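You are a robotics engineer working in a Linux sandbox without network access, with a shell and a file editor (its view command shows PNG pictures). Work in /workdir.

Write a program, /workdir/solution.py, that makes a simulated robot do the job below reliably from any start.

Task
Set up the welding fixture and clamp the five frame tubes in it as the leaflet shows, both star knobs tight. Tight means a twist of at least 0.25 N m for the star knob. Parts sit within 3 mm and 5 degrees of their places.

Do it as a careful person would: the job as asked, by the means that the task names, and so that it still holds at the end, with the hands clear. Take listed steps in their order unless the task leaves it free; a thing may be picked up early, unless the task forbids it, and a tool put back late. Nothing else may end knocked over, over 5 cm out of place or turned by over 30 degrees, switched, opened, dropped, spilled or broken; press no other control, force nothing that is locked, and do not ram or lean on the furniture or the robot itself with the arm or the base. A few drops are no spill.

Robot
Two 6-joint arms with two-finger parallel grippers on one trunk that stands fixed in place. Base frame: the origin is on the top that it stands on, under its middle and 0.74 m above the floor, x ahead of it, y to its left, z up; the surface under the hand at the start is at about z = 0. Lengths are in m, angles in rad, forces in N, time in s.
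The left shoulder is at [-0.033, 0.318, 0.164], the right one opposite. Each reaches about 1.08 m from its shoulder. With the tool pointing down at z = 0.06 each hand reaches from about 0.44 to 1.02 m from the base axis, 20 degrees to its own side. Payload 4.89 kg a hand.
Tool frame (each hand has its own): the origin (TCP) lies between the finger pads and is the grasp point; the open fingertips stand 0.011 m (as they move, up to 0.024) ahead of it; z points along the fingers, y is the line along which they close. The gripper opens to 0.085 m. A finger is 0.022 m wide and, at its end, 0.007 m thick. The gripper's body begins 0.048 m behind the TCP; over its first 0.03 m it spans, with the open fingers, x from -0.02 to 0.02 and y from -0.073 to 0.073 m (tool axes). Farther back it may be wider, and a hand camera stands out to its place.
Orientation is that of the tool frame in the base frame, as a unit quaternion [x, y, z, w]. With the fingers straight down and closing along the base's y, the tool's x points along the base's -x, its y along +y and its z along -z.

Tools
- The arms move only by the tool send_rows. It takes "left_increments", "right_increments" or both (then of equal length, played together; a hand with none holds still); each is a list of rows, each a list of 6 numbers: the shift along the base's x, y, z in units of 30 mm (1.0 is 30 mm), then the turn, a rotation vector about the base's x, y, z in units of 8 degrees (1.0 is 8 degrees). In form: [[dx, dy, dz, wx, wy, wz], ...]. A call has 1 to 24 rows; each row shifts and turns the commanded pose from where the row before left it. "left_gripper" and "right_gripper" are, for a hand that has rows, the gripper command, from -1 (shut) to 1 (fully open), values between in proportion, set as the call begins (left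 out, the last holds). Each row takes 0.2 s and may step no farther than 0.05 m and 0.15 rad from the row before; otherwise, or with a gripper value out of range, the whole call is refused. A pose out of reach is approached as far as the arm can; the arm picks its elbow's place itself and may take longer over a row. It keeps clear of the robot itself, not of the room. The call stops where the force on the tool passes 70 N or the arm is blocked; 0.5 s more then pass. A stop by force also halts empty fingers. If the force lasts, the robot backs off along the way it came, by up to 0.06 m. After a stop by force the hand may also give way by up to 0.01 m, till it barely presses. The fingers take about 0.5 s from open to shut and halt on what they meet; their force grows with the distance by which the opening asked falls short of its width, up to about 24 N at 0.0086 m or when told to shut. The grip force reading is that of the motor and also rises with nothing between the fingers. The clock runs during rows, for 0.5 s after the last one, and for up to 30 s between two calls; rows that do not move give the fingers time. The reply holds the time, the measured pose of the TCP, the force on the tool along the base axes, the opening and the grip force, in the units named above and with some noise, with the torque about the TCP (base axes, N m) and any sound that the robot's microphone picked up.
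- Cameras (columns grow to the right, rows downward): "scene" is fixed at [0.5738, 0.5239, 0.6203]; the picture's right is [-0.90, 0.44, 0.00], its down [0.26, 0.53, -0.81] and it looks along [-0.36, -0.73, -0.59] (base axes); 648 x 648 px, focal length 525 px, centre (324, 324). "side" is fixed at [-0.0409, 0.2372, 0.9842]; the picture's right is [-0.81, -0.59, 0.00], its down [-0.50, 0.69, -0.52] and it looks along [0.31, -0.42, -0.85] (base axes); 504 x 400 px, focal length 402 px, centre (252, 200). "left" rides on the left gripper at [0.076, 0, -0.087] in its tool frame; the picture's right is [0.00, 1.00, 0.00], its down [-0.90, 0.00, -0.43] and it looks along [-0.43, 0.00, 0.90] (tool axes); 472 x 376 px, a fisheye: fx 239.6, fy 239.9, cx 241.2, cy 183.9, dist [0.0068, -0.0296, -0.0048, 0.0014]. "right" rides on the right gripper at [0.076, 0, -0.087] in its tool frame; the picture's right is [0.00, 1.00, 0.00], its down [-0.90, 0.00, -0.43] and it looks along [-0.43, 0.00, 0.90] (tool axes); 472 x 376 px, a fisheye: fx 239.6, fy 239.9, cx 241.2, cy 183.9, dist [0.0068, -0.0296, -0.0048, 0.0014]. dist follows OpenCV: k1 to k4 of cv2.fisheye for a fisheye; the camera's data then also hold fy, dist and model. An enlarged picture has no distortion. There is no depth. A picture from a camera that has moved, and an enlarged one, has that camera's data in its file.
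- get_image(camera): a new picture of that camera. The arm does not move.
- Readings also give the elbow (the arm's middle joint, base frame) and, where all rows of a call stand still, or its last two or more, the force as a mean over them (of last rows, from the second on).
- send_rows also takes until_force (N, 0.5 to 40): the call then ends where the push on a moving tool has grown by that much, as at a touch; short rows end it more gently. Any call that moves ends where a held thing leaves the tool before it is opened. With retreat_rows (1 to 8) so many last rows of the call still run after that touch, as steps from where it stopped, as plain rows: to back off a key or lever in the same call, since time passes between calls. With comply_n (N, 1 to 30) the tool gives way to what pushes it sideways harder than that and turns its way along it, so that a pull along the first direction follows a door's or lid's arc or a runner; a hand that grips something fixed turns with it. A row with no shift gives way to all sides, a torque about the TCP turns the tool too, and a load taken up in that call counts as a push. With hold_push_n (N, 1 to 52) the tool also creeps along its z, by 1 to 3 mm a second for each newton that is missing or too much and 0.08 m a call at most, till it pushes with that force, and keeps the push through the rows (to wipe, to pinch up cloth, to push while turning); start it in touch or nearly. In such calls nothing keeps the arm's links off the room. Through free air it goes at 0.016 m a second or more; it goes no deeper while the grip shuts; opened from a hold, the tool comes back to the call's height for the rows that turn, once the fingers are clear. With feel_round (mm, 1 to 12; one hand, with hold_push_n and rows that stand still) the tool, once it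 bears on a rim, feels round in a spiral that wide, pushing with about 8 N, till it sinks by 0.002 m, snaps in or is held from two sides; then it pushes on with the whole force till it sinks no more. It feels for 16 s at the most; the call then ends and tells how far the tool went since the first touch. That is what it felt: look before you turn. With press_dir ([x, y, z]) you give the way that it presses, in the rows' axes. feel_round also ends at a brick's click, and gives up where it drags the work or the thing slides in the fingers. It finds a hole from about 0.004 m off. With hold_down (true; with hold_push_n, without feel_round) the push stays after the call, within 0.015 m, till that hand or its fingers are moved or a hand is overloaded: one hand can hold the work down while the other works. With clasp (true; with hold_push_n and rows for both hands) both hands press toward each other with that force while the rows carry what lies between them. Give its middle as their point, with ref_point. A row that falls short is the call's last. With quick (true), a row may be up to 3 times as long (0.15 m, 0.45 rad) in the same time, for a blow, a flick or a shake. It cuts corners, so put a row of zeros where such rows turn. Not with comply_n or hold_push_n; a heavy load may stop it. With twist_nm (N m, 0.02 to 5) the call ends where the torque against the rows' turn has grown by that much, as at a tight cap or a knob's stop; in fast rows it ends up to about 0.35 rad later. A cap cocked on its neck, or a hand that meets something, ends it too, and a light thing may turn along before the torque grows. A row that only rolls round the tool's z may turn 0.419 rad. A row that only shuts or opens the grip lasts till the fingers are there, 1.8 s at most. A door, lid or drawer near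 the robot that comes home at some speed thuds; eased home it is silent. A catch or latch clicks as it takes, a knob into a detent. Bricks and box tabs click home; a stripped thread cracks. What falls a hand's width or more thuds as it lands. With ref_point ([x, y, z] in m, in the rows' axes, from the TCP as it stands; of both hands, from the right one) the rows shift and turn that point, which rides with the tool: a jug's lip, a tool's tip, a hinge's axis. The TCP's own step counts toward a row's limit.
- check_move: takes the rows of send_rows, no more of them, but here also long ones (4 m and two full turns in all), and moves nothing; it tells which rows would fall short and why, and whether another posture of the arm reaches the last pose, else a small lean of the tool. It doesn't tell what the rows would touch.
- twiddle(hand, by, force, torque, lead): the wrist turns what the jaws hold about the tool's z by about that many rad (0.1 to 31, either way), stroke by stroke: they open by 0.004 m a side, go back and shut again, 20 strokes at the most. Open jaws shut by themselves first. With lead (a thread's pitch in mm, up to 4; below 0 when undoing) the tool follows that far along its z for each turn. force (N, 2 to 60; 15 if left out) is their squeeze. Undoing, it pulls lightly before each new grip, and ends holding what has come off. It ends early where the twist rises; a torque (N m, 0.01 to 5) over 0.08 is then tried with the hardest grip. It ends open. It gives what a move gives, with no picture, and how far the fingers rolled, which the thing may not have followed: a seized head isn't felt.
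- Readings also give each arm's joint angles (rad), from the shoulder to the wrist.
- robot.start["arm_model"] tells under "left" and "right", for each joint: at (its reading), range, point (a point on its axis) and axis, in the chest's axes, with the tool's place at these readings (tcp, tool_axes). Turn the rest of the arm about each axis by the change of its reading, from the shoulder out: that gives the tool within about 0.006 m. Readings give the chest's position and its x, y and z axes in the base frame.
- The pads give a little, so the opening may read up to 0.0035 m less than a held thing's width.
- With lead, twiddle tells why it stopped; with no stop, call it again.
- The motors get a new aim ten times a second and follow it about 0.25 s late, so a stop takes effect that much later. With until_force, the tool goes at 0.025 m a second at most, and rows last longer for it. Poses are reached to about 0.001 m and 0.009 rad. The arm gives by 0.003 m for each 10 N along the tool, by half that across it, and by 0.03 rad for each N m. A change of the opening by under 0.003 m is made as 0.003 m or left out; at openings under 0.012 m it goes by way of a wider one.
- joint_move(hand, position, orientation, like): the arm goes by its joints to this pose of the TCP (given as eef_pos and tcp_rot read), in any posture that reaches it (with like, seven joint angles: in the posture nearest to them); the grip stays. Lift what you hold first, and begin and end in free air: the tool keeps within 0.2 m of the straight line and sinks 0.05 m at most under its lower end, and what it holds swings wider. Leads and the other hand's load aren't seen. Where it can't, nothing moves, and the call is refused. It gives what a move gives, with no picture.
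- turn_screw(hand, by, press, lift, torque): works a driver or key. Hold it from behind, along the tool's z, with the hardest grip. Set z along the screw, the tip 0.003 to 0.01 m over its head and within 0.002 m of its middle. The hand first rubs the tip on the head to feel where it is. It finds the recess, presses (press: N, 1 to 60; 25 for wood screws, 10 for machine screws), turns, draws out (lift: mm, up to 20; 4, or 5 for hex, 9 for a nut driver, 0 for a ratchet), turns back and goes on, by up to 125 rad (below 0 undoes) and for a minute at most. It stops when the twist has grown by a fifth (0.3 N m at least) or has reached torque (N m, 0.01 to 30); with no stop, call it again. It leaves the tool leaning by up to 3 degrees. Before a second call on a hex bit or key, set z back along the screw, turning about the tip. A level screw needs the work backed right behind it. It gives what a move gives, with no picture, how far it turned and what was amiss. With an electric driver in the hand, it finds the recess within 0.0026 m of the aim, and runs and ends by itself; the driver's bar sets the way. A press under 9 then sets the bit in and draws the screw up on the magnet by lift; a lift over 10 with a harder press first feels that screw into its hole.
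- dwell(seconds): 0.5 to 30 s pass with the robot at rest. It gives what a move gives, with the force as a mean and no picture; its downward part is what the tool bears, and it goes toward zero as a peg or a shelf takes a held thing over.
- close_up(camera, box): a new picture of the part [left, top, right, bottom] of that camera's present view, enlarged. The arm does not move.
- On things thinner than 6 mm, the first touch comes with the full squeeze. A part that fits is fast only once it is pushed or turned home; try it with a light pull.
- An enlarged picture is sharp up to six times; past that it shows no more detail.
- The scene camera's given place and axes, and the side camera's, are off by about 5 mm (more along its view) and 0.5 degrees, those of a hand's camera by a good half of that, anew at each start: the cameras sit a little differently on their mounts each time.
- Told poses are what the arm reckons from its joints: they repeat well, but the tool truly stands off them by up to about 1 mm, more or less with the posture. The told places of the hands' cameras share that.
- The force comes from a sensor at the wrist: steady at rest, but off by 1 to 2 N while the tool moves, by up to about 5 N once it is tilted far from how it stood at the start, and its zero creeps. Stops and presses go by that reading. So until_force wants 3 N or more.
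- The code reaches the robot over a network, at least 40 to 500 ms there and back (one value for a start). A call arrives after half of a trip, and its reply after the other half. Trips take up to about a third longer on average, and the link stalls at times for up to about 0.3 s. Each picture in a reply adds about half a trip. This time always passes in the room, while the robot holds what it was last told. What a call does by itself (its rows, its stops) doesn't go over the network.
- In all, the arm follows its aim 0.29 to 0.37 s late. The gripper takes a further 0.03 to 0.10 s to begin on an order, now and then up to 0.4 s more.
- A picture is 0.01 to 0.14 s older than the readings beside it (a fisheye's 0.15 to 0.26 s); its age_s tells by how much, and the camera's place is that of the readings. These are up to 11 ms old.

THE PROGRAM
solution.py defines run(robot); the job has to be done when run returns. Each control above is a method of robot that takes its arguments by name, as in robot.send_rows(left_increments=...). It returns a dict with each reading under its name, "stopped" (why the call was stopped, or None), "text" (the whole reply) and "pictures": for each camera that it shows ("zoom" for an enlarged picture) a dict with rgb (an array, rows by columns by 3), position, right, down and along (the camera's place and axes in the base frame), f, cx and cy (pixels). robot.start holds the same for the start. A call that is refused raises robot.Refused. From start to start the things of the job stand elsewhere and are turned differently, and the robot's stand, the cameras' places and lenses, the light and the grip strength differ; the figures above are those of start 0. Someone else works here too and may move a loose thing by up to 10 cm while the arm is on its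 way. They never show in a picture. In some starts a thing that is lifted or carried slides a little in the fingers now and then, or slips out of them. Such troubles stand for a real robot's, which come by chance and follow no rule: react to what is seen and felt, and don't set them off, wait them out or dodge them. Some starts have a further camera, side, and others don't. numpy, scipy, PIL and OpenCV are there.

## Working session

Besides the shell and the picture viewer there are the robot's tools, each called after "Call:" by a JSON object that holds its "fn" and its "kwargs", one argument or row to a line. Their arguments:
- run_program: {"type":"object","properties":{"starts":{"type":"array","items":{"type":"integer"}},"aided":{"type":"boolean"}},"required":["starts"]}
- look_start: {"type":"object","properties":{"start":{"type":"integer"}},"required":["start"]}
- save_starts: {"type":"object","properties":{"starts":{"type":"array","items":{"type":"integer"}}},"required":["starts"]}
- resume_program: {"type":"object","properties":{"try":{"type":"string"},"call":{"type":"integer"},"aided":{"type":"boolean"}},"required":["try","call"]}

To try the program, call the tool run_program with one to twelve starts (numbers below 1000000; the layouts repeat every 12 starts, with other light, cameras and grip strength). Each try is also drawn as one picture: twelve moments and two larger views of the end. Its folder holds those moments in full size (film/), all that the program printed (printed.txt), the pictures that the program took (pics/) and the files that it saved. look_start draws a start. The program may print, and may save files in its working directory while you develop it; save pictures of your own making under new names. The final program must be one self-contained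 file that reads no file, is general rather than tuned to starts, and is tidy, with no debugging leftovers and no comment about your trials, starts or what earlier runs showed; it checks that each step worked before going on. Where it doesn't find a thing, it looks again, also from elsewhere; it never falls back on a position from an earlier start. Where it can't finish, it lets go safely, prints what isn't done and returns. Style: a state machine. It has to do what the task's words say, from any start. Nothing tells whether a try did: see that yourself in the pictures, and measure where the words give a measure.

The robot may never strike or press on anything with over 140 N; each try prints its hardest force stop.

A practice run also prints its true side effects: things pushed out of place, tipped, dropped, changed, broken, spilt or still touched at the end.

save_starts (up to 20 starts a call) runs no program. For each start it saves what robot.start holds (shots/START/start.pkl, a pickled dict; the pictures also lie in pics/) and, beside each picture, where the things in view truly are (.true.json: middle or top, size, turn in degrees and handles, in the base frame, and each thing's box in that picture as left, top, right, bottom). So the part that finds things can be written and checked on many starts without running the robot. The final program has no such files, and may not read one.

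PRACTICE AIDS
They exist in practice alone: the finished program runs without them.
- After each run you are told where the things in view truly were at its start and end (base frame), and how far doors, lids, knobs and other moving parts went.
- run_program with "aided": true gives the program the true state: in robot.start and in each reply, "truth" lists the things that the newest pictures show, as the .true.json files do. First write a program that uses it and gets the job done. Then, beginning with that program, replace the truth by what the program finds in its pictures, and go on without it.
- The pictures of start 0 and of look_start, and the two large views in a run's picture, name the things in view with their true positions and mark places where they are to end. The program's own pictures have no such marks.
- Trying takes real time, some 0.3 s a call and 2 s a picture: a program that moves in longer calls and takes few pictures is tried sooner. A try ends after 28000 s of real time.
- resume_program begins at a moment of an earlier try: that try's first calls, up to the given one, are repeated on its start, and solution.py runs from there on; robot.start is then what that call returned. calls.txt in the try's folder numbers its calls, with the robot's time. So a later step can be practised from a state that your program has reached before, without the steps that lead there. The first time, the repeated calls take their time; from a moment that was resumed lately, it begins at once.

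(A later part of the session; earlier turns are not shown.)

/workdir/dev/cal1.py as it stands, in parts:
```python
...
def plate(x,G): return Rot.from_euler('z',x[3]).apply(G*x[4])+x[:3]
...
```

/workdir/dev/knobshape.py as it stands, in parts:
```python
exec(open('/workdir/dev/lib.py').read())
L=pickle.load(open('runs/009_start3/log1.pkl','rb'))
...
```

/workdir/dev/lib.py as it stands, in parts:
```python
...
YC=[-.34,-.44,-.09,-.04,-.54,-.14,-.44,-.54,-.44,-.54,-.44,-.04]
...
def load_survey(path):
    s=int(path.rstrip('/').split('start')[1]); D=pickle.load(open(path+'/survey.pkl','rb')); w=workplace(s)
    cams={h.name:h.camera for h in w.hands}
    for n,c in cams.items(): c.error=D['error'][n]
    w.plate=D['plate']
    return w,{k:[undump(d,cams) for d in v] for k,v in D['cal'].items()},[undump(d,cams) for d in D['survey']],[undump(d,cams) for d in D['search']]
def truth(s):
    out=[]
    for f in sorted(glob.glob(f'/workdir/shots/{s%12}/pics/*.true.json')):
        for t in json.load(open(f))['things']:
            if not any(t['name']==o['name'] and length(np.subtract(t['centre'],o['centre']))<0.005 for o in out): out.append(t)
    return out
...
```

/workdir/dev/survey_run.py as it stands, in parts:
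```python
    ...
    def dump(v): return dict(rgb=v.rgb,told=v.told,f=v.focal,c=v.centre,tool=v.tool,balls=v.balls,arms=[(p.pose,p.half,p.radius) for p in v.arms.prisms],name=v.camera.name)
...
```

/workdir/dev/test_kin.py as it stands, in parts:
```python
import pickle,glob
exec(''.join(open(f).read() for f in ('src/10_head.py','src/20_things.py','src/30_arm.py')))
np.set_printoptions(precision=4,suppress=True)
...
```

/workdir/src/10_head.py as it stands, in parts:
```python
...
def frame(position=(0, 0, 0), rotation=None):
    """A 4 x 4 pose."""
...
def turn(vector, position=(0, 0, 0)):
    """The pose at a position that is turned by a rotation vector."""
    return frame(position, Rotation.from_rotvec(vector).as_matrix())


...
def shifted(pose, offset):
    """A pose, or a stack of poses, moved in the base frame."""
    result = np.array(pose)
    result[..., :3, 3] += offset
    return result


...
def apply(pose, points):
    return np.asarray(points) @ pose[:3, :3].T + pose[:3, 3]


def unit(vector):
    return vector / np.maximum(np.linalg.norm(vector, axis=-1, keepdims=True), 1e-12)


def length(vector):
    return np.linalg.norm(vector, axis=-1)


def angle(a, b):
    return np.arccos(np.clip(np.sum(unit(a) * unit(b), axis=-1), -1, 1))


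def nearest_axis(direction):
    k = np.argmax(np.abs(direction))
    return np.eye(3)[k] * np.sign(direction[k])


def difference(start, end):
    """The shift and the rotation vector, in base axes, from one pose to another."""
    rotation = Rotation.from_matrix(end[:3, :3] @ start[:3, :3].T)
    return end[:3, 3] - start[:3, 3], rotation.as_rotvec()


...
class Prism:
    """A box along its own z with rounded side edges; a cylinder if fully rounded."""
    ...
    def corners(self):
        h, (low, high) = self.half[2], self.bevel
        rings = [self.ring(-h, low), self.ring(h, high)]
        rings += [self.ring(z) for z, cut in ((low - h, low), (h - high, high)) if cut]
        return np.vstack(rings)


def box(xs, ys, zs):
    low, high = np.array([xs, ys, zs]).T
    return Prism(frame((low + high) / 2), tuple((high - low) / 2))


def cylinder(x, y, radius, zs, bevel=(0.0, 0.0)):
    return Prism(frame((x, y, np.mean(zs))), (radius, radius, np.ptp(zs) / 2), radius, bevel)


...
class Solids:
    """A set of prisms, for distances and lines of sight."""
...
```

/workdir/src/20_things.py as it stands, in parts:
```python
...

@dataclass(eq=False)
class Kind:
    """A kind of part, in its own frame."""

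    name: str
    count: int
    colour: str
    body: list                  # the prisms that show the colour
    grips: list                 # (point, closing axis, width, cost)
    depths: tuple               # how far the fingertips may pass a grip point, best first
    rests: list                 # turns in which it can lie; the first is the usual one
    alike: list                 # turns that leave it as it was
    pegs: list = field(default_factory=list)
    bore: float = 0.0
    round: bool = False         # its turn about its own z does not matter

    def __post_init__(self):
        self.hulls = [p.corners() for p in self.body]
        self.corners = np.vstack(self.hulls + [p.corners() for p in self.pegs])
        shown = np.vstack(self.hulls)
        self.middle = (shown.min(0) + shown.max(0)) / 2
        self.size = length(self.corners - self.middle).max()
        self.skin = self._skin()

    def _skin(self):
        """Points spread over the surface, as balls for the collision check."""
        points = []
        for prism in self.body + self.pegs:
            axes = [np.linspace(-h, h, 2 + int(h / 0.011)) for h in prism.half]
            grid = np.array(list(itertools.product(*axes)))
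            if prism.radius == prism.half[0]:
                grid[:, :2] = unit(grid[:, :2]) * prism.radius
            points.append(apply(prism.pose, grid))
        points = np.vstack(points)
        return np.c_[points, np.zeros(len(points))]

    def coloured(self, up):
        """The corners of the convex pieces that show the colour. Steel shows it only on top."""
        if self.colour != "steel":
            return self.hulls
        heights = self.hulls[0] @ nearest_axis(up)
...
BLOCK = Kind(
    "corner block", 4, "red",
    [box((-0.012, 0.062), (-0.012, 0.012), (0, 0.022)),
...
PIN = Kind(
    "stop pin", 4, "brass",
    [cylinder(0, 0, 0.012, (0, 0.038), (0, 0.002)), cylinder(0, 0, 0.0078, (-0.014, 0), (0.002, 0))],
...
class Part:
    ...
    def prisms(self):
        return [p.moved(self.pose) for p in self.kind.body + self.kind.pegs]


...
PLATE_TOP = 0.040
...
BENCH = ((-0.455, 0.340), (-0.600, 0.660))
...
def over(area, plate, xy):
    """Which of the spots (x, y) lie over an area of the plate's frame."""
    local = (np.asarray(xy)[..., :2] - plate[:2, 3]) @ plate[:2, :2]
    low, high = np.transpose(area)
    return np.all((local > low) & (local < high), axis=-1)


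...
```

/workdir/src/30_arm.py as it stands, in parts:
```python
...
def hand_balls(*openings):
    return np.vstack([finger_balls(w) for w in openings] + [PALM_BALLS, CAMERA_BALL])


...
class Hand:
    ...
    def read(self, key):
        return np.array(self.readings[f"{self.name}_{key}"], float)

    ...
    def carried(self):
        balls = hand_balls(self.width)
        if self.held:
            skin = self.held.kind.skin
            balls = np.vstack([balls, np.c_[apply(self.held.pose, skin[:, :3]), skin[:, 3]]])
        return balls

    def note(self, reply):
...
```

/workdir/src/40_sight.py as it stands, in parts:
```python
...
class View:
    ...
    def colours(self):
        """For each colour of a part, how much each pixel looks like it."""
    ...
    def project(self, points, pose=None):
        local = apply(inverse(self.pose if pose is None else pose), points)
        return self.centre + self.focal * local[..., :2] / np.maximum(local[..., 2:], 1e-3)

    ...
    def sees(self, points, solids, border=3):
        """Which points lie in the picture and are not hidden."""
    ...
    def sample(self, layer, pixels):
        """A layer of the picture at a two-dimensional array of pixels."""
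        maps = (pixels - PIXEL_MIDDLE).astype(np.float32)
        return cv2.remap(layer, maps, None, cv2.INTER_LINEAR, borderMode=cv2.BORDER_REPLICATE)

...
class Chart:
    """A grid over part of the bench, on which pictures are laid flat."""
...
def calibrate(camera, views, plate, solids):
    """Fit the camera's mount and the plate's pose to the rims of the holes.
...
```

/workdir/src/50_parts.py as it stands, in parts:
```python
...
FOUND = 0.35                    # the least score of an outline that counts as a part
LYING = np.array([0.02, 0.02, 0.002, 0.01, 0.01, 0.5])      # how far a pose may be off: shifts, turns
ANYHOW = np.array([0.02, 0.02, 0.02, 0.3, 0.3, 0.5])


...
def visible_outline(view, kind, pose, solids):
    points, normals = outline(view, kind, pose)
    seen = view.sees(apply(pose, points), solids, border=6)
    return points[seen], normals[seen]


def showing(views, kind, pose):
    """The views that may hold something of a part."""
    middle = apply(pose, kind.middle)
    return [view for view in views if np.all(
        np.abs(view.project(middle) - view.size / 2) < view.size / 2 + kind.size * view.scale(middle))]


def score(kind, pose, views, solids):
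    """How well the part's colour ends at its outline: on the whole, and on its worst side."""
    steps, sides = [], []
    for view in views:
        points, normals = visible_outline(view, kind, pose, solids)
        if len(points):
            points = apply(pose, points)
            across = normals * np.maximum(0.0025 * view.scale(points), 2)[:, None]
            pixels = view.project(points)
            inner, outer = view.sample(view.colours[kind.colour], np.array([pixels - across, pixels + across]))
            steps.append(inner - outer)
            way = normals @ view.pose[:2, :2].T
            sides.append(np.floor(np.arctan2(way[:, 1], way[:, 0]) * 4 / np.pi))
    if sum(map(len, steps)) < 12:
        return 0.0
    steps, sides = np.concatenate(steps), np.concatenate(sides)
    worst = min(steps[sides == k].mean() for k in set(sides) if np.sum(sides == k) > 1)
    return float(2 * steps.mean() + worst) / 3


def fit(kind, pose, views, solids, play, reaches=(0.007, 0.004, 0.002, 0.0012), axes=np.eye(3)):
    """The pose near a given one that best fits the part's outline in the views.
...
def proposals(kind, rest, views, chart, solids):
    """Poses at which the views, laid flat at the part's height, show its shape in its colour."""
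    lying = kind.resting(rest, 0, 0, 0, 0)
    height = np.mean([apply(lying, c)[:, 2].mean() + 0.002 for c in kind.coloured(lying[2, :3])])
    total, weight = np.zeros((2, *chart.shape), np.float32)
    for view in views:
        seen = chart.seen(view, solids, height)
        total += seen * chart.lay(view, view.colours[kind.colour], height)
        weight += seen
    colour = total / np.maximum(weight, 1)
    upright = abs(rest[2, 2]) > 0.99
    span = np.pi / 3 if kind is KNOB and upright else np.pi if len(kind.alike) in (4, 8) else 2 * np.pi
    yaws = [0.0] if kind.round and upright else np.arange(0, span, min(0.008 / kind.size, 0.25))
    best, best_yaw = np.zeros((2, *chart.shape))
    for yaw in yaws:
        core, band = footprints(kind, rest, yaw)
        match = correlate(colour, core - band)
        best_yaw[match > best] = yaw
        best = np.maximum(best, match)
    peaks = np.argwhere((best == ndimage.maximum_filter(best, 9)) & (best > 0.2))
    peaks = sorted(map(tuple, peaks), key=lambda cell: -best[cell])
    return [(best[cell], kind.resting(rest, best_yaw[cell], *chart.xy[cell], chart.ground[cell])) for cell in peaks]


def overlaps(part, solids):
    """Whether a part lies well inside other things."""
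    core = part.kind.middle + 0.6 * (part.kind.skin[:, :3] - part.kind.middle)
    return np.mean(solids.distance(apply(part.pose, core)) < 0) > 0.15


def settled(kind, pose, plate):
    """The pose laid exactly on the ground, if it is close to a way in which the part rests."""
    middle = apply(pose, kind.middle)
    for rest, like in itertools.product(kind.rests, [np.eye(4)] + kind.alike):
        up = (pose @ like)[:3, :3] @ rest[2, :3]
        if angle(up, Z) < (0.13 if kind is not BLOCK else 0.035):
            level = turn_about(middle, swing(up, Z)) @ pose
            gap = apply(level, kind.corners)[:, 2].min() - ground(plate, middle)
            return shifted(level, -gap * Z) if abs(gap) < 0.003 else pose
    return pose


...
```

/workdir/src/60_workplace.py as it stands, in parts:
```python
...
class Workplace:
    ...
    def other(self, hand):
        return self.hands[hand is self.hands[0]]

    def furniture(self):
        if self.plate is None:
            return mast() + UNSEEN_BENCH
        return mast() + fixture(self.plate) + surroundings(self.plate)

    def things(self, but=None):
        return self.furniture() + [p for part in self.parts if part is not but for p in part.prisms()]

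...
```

```bash
cd /workdir && cat > /tmp/t.py <<'E'
exec(open('/workdir/dev/lib.py').read())
for s in range(12):
    for t in truth(s):
        if (t['name']=='corner block' and t['centre'][2]<0.022) or (t['name']=='stop pin' and t['centre'][2]!=0.026):
            print(s,t['name'][-5:],np.round(np.subtract(t['centre'],(.405,YC[s],0)),3),t['yaw'],t['tilt'],t['foot_top_z'])
E
python /tmp/t.py; grep -n "After\|truly" -r runs/009_start3/printed.txt | head -3; ls runs/009_start3/film
```

```text
0 block [0.233 0.333 0.019] 79.0 17 [-0.013, 0.051]
1 block [-0.243  0.187  0.019] -8.0 17 [-0.013, 0.051]
1 block [0.254 0.306 0.019] 98.0 17 [-0.013, 0.051]
1 p pin [0.11  0.466 0.012] -29.0 90 [-0.002, 0.026]
1 p pin [0.042 0.533 0.012] -157.0 90 [-0.002, 0.026]
2 block [-0.3    0.162  0.019] 61.0 17 [-0.013, 0.051]
2 block [0.201 0.312 0.019] 179.0 17 [-0.013, 0.051]
2 p pin [0.004 0.493 0.012] -3.0 90 [-0.002, 0.026]
3 block [0.153 0.39  0.02 ] 103.0 4 [-0.001, 0.041]
4 block [-0.146  0.461  0.021] -77.0 4 [-0.001, 0.042]
4 block [0.222 0.38  0.019] 106.0 17 [-0.013, 0.051]
5 block [0.212 0.391 0.019] -126.0 17 [-0.013, 0.051]
5 block [0.218 0.283 0.019] 168.0 17 [-0.013, 0.051]
5 p pin [-0.003  0.41   0.03 ] 101.0 0 [0.004, 0.056]
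6 block [-0.337  0.281  0.019] -46.0 17 [-0.013, 0.051]
6 block [0.155 0.426 0.019] 118.0 5 [-0.003, 0.042]
7 block [0.185 0.334 0.019] -109.0 17 [-0.013, 0.051]
7 block [0.101 0.48  0.019] -139.0 5 [-0.004, 0.041]
8 block [0.189 0.281 0.019] -131.0 17 [-0.013, 0.051]
8 p pin [0.174 0.446 0.012] -86.0 90 [-0.003, 0.027]
9 block [0.177 0.376 0.019] -144.0 17 [-0.013, 0.051]
9 block [-0.318  0.281  0.019] -142.0 17 [-0.013, 0.051]
10 block [-0.298  0.362  0.019] 47.0 17 [-0.013, 0.051]
10 block [0.265 0.295 0.019] 75.0 17 [-0.013, 0.051]
10 block [0.257 0.422 0.019] -179.0 17 [-0.013, 0.051]
11 block [0.166 0.276 0.019] 90.0 17 [-0.013, 0.051]
00_0s.png
01_13s.png
02_18s.png
03_32s.png
04_45s.png
05_51s.png
06_64s.png
07_70s.png
08_80s.png
09_92s.png
10_149s.png
11_194s.png
```

```bash
cd /workdir && python - <<'E'
import re
p='src/20_things.py'; s=open(p).read()
a=s.index('@dataclass(eq=False)\nclass Kind:'); b=s.index('@dataclass(eq=False)\nclass Part:')
new='''@dataclass(eq=False)
class Kind:
    """A kind of part, in its own frame."""

    name: str
    count: int
    colour: str
    body: list                  # the prisms that show the colour
    grips: list                 # (point, closing axis, width, cost)
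    depths: tuple               # how far the fingertips may pass a grip point, best first
    rests: list                 # turns in which it can lie on the bench, the handiest first
    alike: list                 # turns that leave it as it was
    period: float               # its shape repeats with this angle when seen from above
    pegs: list = field(default_factory=list)
    bore: float = 0.0
    entry: float = 0.0          # how far it goes into its holes or down its stud
    usual: int = 1              # so many of its rests are common

    def __post_init__(self):
        self.hulls = [p.corners() for p in self.body]
        self.corners = np.vstack(self.hulls + [p.corners() for p in self.pegs])
        shown = np.vstack(self.hulls)
        self.middle = (shown.min(0) + shown.max(0)) / 2
        self.size = length(self.corners - self.middle).max()
        self.skin = self._skin()
        self.rests = [shifted(rest, -Z * apply(rest, self.corners)[:, 2].min()) for rest in self.rests]
        # (point, normal, whether it shows the colour): these tell top from bottom
        self.marks = [(np.r_[peg.pose[:2, 3], z], normal, normal[2] > 0) for peg in self.pegs
                      for z, normal in ((self.corners[:, 2].min(), -Z), (shown[:, 2].max(), Z))]

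    def _skin(self):
        """Points spread over the surface."""
        points = []
        for prism in self.body + self.pegs:
            axes = [np.linspace(-h, h, 2 + int(h / 0.011)) for h in prism.half]
            grid = np.array(list(itertools.product(*axes)))
            if prism.radius == prism.half[0]:
                grid[:, :2] = unit(grid[:, :2]) * prism.radius
            points.append(apply(prism.pose, grid))
        return np.vstack(points)

    def balls(self, pose):
        """The surface as balls for the collision check."""
        return np.c_[apply(pose, self.skin), np.zeros(len(self.skin))]

    def coloured(self, up):
        """The corners of the convex pieces that show the colour. Glossy parts show it only on top."""
        if self.colour not in ("steel", "black") or up is None:
            return self.hulls
        heights = [hull @ nearest_axis(up) for hull in self.hulls]
        tops = [hull[h > h.max() - 0.001] for hull, h in zip(self.hulls, heights)]
        return tops if min(map(len, tops)) >= 4 and np.abs(up).max() > 0.85 else self.hulls

    def resting(self, rest, yaw, x, y, floor):
        """Its pose with the middle over (x, y), lying on a floor of that height."""
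        pose = turn(yaw * Z) @ rest
        middle = apply(pose, self.middle)
        return shifted(pose, (x - middle[0], y - middle[1], floor))


class Lobes(Prism):
    """Two opposite lobes of a knob's star."""

    def ring(self, z, inset=0.0):
        t = np.radians(np.linspace((-30, 150), (30, 210), 9)).T.ravel()
        r = 0.0225 + 0.002 * np.cos(6 * t)
        return apply(self.pose, np.c_[r * np.cos(t), r * np.sin(t), np.full(len(t), z)])


def _spins(count):
    return [turn(Z * 2 * np.pi * k / count) for k in range(count)]


def _either_way_up(count):
    return [flip @ spin for flip in (UPRIGHT, FLIP) for spin in _spins(count)]


def _spokes(count):
    return [np.array([np.cos(t), np.sin(t), 0]) for t in np.arange(count) * np.pi / count]


def _tube(name, count, size, stations):
    grips = [(s * Z, axis, 0.025, 25 * abs(s)) for s in stations for axis in (X, Y)]
    return Kind(name, count, "steel", [Prism(np.eye(4), (0.0125, 0.0125, size / 2), 0.003)],
                grips, (0.007, 0.004, 0.0), [ON_SIDE], _either_way_up(4), np.pi)


UPRIGHT, ON_SIDE, FLIP = np.eye(4), turn(X * np.pi / 2), turn(X * np.pi)

BLOCK = Kind(
    "corner block", 4, "red",
    [box((-0.012, 0.062), (-0.012, 0.012), (0, 0.022)),
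     box((-0.012, 0.012), (-0.012, 0.062), (0, 0.022))],
    [(s * along + 0.011 * Z, across, 0.024, 40 * abs(s - 0.03))
     for along, across in ((X, Y), (Y, X)) for s in (0.03, 0.036, 0.043, 0.05)],
    (0.007, 0.004, 0.0),
    [turn(np.radians(16.7) * unit(X - Y)), ON_SIDE, turn(-Y * np.pi / 2), FLIP], [UPRIGHT], 2 * np.pi,
    pegs=[cylinder(x, y, 0.0078, (-0.014, 0), (0.002, 0)) for x, y in ((0.05, 0), (0, 0.05))], entry=0.014)
LONG_TUBE = _tube("long tube", 2, 0.325, (0,))
SHORT_TUBE = _tube("short tube", 3, 0.124, (0, -0.015, 0.015, -0.033, 0.033))
PIN = Kind(
    "stop pin", 4, "brass",
    [cylinder(0, 0, 0.012, (0, 0.038), (0, 0.002)), cylinder(0, 0, 0.0078, (-0.014, 0), (0.002, 0))],
    [(z * Z, axis, 0.024, cost) for z, cost in ((0.02, 0), (0.029, 0.3)) for axis in _spokes(12)],
    (0.007, 0.003), [UPRIGHT, ON_SIDE, FLIP], _spins(24), 0.0, entry=0.014, usual=2)
BAR = Kind(
    "clamp bar", 2, "blue", [box((-0.09, 0.09), (-0.014, 0.014), (-0.005, 0.005))],
    [(s * X, Y, 0.028, 25 * abs(s)) for s in (0, -0.015, 0.015, -0.03, 0.03)],
    (0.0033, 0.002), [UPRIGHT], _either_way_up(2), np.pi, bore=0.006, entry=0.027)
WASHER = Kind(
    "thick washer", 2, "steel", [cylinder(0, 0, 0.014, (-0.004, 0.004))],
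    [(np.zeros(3), axis, 0.028, 0) for axis in _spokes(12)],
    (0.0026, 0.0), [UPRIGHT], _either_way_up(24), 0.0, bore=0.0065, entry=0.017)
KNOB = Kind(
    "star knob", 2, "black",
    [Lobes(spin @ frame(0.022 * Z), (0.0245, 0.0103, 0.008), 0.0103) for spin in _spins(6)[:3]],
    [(0.022 * Z, axis, 0.044, 0) for axis in _spokes(6)[1::2]],
    (0.007, 0.004), [UPRIGHT, turn(X * np.radians(52)), FLIP], _spins(24), np.pi / 3,
    pegs=[cylinder(0, 0, 0.011, (0, 0.014))], entry=0.009)
KINDS = (BLOCK, LONG_TUBE, SHORT_TUBE, PIN, BAR, WASHER, KNOB)
TUBES = (LONG_TUBE, SHORT_TUBE)
PLUGS = (BLOCK, PIN)            # these may stand in holes


'''
s=s[:a]+new+s[b:]
open(p,'w').write(s)

p='src/50_parts.py'; s=open(p).read()
s=s.replace('''LYING = np.array([0.02, 0.02, 0.002, 0.01, 0.01, 0.5])      # how far a pose may be off: shifts, turns
ANYHOW = np.array([0.02, 0.02, 0.02, 0.3, 0.3, 0.5])
''','''# How far a pose may be off: three shifts and three turns.
LYING = np.array([0.02, 0.02, 0, 0, 0, 0.5])
NEARLY_LYING = np.array([0.02, 0.02, 0.002, 0.02, 0.02, 0.5])
ANYHOW = np.array([0.02, 0.02, 0.02, 0.3, 0.3, 0.5])
IN_THE_PADS = np.array([0.01, 0.0002, 0.005, 0.002, 0.1, 0.002])
''')
s=s.replace('''    steps, sides = [], []
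    for view in views:
        points, normals = visible_outline(view, kind, pose, solids)
''','''    steps, sides, agreement = [], [], []
    for view in views:
        for point, normal, shown in kind.marks:
            point = apply(pose, point[None])
            if angle(pose[:3, :3] @ normal, view.pose[:3, 3] - point[0]) < 0.8 and view.sees(point, solids)[0]:
                agreement.append(1 - abs(view.sample(view.colours[kind.colour], view.project(point)[None])[0, 0] - shown))
        points, normals = visible_outline(view, kind, pose, solids)
''')
s=s.replace('''    return float(2 * steps.mean() + worst) / 3
''','''    return float(2 * steps.mean() + worst) / 3 * min(1, 0.5 + 0.7 * np.mean(agreement or [1]))
''')
s=s.replace('''    span = np.pi / 3 if kind is KNOB and upright else np.pi if len(kind.alike) in (4, 8) else 2 * np.pi
    yaws = [0.0] if kind.round and upright else np.arange(0, span, min(0.008 / kind.size, 0.25))
''','''    period = kind.period if upright or kind in TUBES else 2 * np.pi
    yaws = np.arange(0, period + 1e-6, min(0.008 / kind.size, 0.25))
''')
s=s.replace("kind.skin[:, :3]","kind.skin")
a=s.index('def settled(')
s=s[:a]+'''def refined(kind, pose, views, solids):
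    """The part near a pose. It keeps that pose's height and tilt unless the views speak against them."""
    pose = fit(kind, pose, views, solids, LYING)
    part = Part(kind, pose, score(kind, pose, views, solids))
    if len(views) > 1 and 0.1 < part.score < (1 if kind is BLOCK else 0.6):
        pose = fit(kind, pose, views, solids, ANYHOW)
        free = Part(kind, pose, score(kind, pose, views, solids))
        if free.score > part.score + (0.03 if kind is BLOCK else 0.12):
            return free
    return part


def candidates(kind, count, views, chart, plate, things, thorough):
    """Possible parts of a kind on the chart, clear of the known things."""
    solids, found = Solids(things), []
    rests = kind.rests if thorough else kind.rests[:kind.usual]
    for rest in rests + [UPRIGHT] * (kind in PLUGS):
        for _, pose in proposals(kind, rest, views, chart, solids)[:2 * count + 3]:
            part = Part(kind, pose)
            if over(BENCH, plate, part.middle) and not overlaps(part, solids):
                part = refined(kind, pose, showing(views, kind, pose), solids)
                sunk_in_bench = apply(part.pose, kind.corners)[:, 2].min() < -0.006
                found += [] if sunk_in_bench else [part]
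    return found


def best_of(found, count, things):
    """Up to so many of the best candidates, each with room of its own."""
    parts = []
    for part in sorted(found, key=lambda part: -part.score):
        taken = Solids(things + [p for other in parts for p in other.prisms()])
        if part.score > FOUND and len(parts) < count and not overlaps(part, taken):
            parts.append(part)
    return parts


def find_parts(kind, count, views, chart, plate, things):
    """Up to so many loose parts of a kind; rare ways of lying are tried if some are missing."""
    for thorough in (False, True)[:1 + (len(kind.rests) > kind.usual)]:
        parts = best_of(candidates(kind, count, views, chart, plate, things, thorough), count, things)
        if len(parts) == count and parts[-1].score > FOUND + 0.2:
            break
    return parts
'''
open(p,'w').write(s)
p='src/30_arm.py'; s=open(p).read()
s=s.replace('''        balls = hand_balls(self.width)
        if self.held:
            skin = self.held.kind.skin
            balls = np.vstack([balls, np.c_[apply(self.held.pose, skin[:, :3]), skin[:, 3]]])
        return balls
''','''        balls = hand_balls(self.width)
        return np.vstack([balls, self.held.kind.balls(self.held.pose)]) if self.held else balls
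''')
open(p,'w').write(s)
E
cat > dev/t_find.py <<'E'
exec(open('/workdir/dev/lib.py').read())
def centre(p):
    c=p.kind.corners; return apply(p.pose,(c.min(0)+c.max(0))/2)
if __name__=='__main__':
  for path in sys.argv[1:]:
    w,cal,sur,sea=load_survey(path); s=int(path.split('start')[1]); T=truth(s)
    for h in w.hands: h.plate,_=calibrate(h.camera,cal[h.name],w.plate,Solids(w.furniture()))
    w.plate=turn(Z*difference(np.eye(4),w.plate)[1][2],(*w.plate[:2,3],PLATE_TOP))
    t=time.time(); c=apply(w.plate,[(x,y,0) for x in BENCH[0] for y in BENCH[1]])
    chart=Chart(c.min(0)[:2],c.max(0)[:2],w.plate)
    for k in KINDS: w.parts+=find_parts(k,k.count,sur+cal['right'],chart,w.plate,w.things())
    parts=w.parts
    print(path,len(parts),'t',round(time.time()-t,1))
    for k in KINDS:
        out=[]
        for p in parts:
            if p.kind is k:
                d=min([centre(p)-t['centre'] for t in T if t['name']==k.name]+[np.ones(3)],key=length)
                out.append(f"{p.score:.2f} {np.round(d*1000,1) if length(d)<0.03 else np.round(p.middle,3)}"+(f" t{np.degrees(angle(p.pose[:3,2],Z)):.1f}" if k is BLOCK else ''))
        print('  ',k.name,' | '.join(out))
    pickle.dump([(p.kind.name,p.pose) for p in parts],open(f'dev/parts{s}.pkl','wb'))
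E
(python dev/t_find.py runs/011_start0 runs/011_start2 runs/011_start3 > /tmp/o1 2>&1 &  python dev/t_find.py runs/011_start5 runs/011_start11 > /tmp/o2 2>&1; wait); cat /tmp/o1 /tmp/o2
```

```text
runs/011_start0 19 t 36.6
   corner block 0.89 [-2.  -0.7 -0.1] t16.7 | 0.79 [-1.6  0.6  0. ] t0.0 | 0.78 [-1.9 -0.1  0. ] t0.0 | 0.75 [-2.3 -0.4 -1.1] t1.9
   long tube 0.83 [-0.  -0.5 -0.5] | 0.77 [-1.8  0.2 -0.5]
   short tube 0.82 [-0.1 -0.3 -0.5] | 0.80 [-1.1 -0.7 -0.5] | 0.75 [-1.   0.1 -0.5]
   stop pin 0.95 [-1.  -0.1 -2. ] | 0.94 [-2.1  0.6 -0.5] | 0.93 [-1.7 -0.1 -2. ] | 0.86 [-1.9 -0.4 -2.3]
   clamp bar 0.69 [-0.8 -0.7  0. ] | 0.64 [-0.4 -0.9  0. ]
   thick washer 0.86 [ 0.198 -0.005  0.004] | 0.84 [ 0.  -0.2  0. ]
   star knob 0.83 [ 0.651 -0.75   0.022] | 0.73 [ 0.427 -0.785  0.019]
runs/011_start2 19 t 38.7
   corner block 0.78 [ 0.2 -0.2  0. ] t0.0 | 0.73 [ 0.4 -0.7 -2.8] t0.7 | 0.70 [-0.1 -0.4 -1.1] t17.7 | 0.68 [ 0.3  0.1 -0.1] t16.7
   long tube 0.81 [ 0.3 -0.2 -0.5] | 0.64 [-0.1  0.4 -0.5]
   short tube 0.80 [-0.9  0.3 -0.5] | 0.78 [ 0.9  0.1 -0.5] | 0.75 [-1.5 -0.  -0.5]
   stop pin 0.95 [ 0.2 -0.3 -1.6] | 0.88 [ 0.4 -0.4  0. ] | 0.79 [ 0.8 -1.   0. ] | 0.70 [ 0.9 -0.7  0. ]
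   clamp bar 0.68 [-1.5  0.1  0. ] | 0.57 [-1.4  0.4  0. ]
   thick washer 0.89 [0.166 0.285 0.004] | 0.70 [-1.2  0.1  0. ]
   star knob 0.65 [ 0.535 -0.352  0.019] | 0.53 [ 0.325 -0.531  0.019]
runs/011_start3 19 t 23.2
   corner block 0.74 [ 0.3 -0.8 -2.6] t6.8 | 0.72 [ 0.5 -0.5 -2. ] t1.7 | 0.65 [ 0.7 -1.5 -2.8] t2.4 | 0.64 [ 0.1 -1.6 -3. ] t0.8
   long tube 0.75 [ 0.  -0.9 -0.5] | 0.74 [ 0.  -0.8 -0.5]
   short tube 0.86 [-0.2 -0.5 -0.5] | 0.79 [-0.1  0.3 -0.5] | 0.79 [-0.7 -0.3 -0.5]
   stop pin 0.93 [-0.3 -1.1 -1.7] | 0.86 [-0.2 -0.8 -0.6] | 0.72 [-0.  -0.8  0. ] | 0.63 [ 0.4 -0.7 -0.7]
   clamp bar 0.70 [-0.5 -0.3  0. ] | 0.68 [-0.6 -0.9  0. ]
   thick washer 0.72 [0.211 0.38  0.004] | 0.60 [ 0.5 -0.2  0. ]
   star knob 0.71 [ 0.143 -0.279  0.019] | 0.61 [ 0.345 -0.465  0.019]
runs/011_start5 18 t 36.4
   corner block 0.85 [ 1.4  0.2 -0.1] t16.7 | 0.83 [ 0.9 -0.1 -0.1] t16.7 | 0.73 [ 0.9  0.  -2.9] t0.1 | 0.72 [ 1.4 -0.3 -2.7] t1.4
   long tube 0.76 [ 1.6 -0.2 -0.5] | 0.70 [ 0.9  0.2 -0.5]
   short tube 0.85 [-0.8 -0.1 -0.5] | 0.75 [-0.2  0.4 -0.5]
   stop pin 0.95 [ 1.4 -0.3 -2.6] | 0.93 [ 1.1 -1.1 -2.1] | 0.86 [ 0.9  0.1 -4.2] | 0.76 [ 0.7 -0.3 -2.6]
   clamp bar 0.70 [-1.9 -0.2  0. ] | 0.68 [-0.6 -0.3 -0. ]
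   thick washer 0.79 [-0.4  0.7  0. ] | 0.77 [ 0.165 -0.08   0.004]
   star knob 0.78 [ 0.446 -0.504  0.019] | 0.53 [ 0.359 -0.586  0.022]
runs/011_start11 19 t 32.1
   corner block 0.84 [-1.3 -0.5 -0.1] t16.7 | 0.82 [-1.1 -0.4 -2.3] t1.1 | 0.75 [-1.1 -0.1 -3. ] t0.6 | 0.72 [-1.3 -0.3 -3.2] t0.4
   long tube 0.80 [-1.6  0.2 -0.5] | 0.69 [-1.4 -0.4 -0.5]
   short tube 0.81 [-0.7  0.3 -0.5] | 0.73 [-1.3 -0.  -0.5] | 0.66 [-0.9 -0.8 -0.5]
   stop pin 0.92 [-1.   0.1  0. ] | 0.92 [-1.7 -0.2 -2.3] | 0.88 [-0.8  0.  -1.4] | 0.76 [-0.6  0.5 -1.3]
   clamp bar 0.65 [-0.6 -1.5  0. ] | 0.56 [ 0.  -0.9  0. ]
   thick washer 0.71 [0.159 0.119 0.004] | 0.52 [-0.5  0.   0. ]
   star knob 0.70 [ 0.302 -0.466  0.02 ] | 0.62 [ 0.404 -0.562  0.019]
```

```bash
cd /workdir && python - <<'E'
p='src/50_parts.py'; s=open(p).read()
a=s.index('def refined('); b=s.index('def best_of(')
s=s[:a]+'''def refined(kind, pose, views, solids):
    """The part near a pose. It keeps that pose's height and tilt unless the views speak against them."""
    pose = fit(kind, pose, views, solids, LYING)
    parts = [Part(kind, pose, score(kind, pose, views, solids))]
    if len(views) > 1 and 0.1 < parts[0].score < 0.65:
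        pose = fit(kind, pose, views, solids, ANYHOW)
        parts.append(Part(kind, pose, score(kind, pose, views, solids) - 0.12))
    return max(parts, key=lambda part: part.score)


def candidates(kind, count, views, chart, plate, things, thorough):
    """Possible parts of a kind on the chart, clear of the known things."""
    solids, found = Solids(things), []
    rests = kind.rests if thorough else kind.rests[:kind.usual]
    for rest in rests + [UPRIGHT] * (kind in PLUGS):
        for _, pose in proposals(kind, rest, views, chart, solids)[:2 * count + 3]:
            part = Part(kind, pose)
            above_bench = apply(pose, kind.corners)[:, 2].min() > -0.006
            if above_bench and over(BENCH, plate, part.middle) and not overlaps(part, solids):
                found.append(refined(kind, pose, showing(views, kind, pose), solids))
    return found


'''+s[b:]
open(p,'w').write(s)
E
cat > /tmp/t.py <<'E'
exec(open('/workdir/dev/lib.py').read())
path='runs/011_start5'
w,cal,sur,sea=load_survey(path); s=5; T=truth(s)
for h in w.hands: h.plate,_=calibrate(h.camera,cal[h.name],w.plate,Solids(w.furniture()))
c=apply(w.plate,[(x,y,0) for x in BENCH[0] for y in BENCH[1]])
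chart=Chart(c.min(0)[:2],c.max(0)[:2],w.plate)
print([t['centre'] for t in T if t['name']=='short tube'])
views=sur+cal['right']
for v,pose in proposals(SHORT_TUBE,SHORT_TUBE.rests[0],views,chart,Solids(w.things()))[:25]: print(round(v,2),pose[:3,3])
E
python /tmp/t.py
```

```text
[[0.307, -0.476, 0.013], [0.106, -0.291, 0.013], [0.211, -0.663, 0.013]]
0.9 [ 0.2111 -0.6625  0.0117]
0.82 [ 0.3071 -0.4765  0.0117]
0.81 [ 0.2271 -0.0405  0.0117]
0.81 [0.2291 0.1595 0.0117]
0.8 [ 0.2431 -0.2085  0.0117]
0.76 [0.2291 0.0955 0.0117]
0.76 [0.2291 0.0795 0.0117]
0.76 [ 0.2271 -0.0085  0.0117]
0.75 [ 0.2411 -0.2565  0.0117]
0.75 [ 0.2391 -0.3525  0.0117]
0.75 [ 0.2391 -0.3365  0.0117]
0.75 [ 0.2411 -0.3045  0.0117]
0.73 [ 0.2391 -0.4065  0.0117]
0.7 [ 0.1071 -0.2905  0.0117]
0.39 [ 0.1271 -0.7325  0.0117]
0.39 [0.2771 0.1495 0.0297]
0.39 [0.3271 0.2855 0.0297]
0.39 [0.2771 0.2375 0.0297]
0.39 [0.4711 0.2895 0.0297]
0.38 [ 0.2371 -0.1445  0.0117]
0.38 [ 0.2351 -0.1265  0.0117]
0.38 [ 0.2331 -0.1125  0.0117]
0.38 [0.4711 0.1935 0.0297]
0.36 [0.5051 0.1495 0.0297]
0.33 [0.4731 0.1095 0.0297]
```

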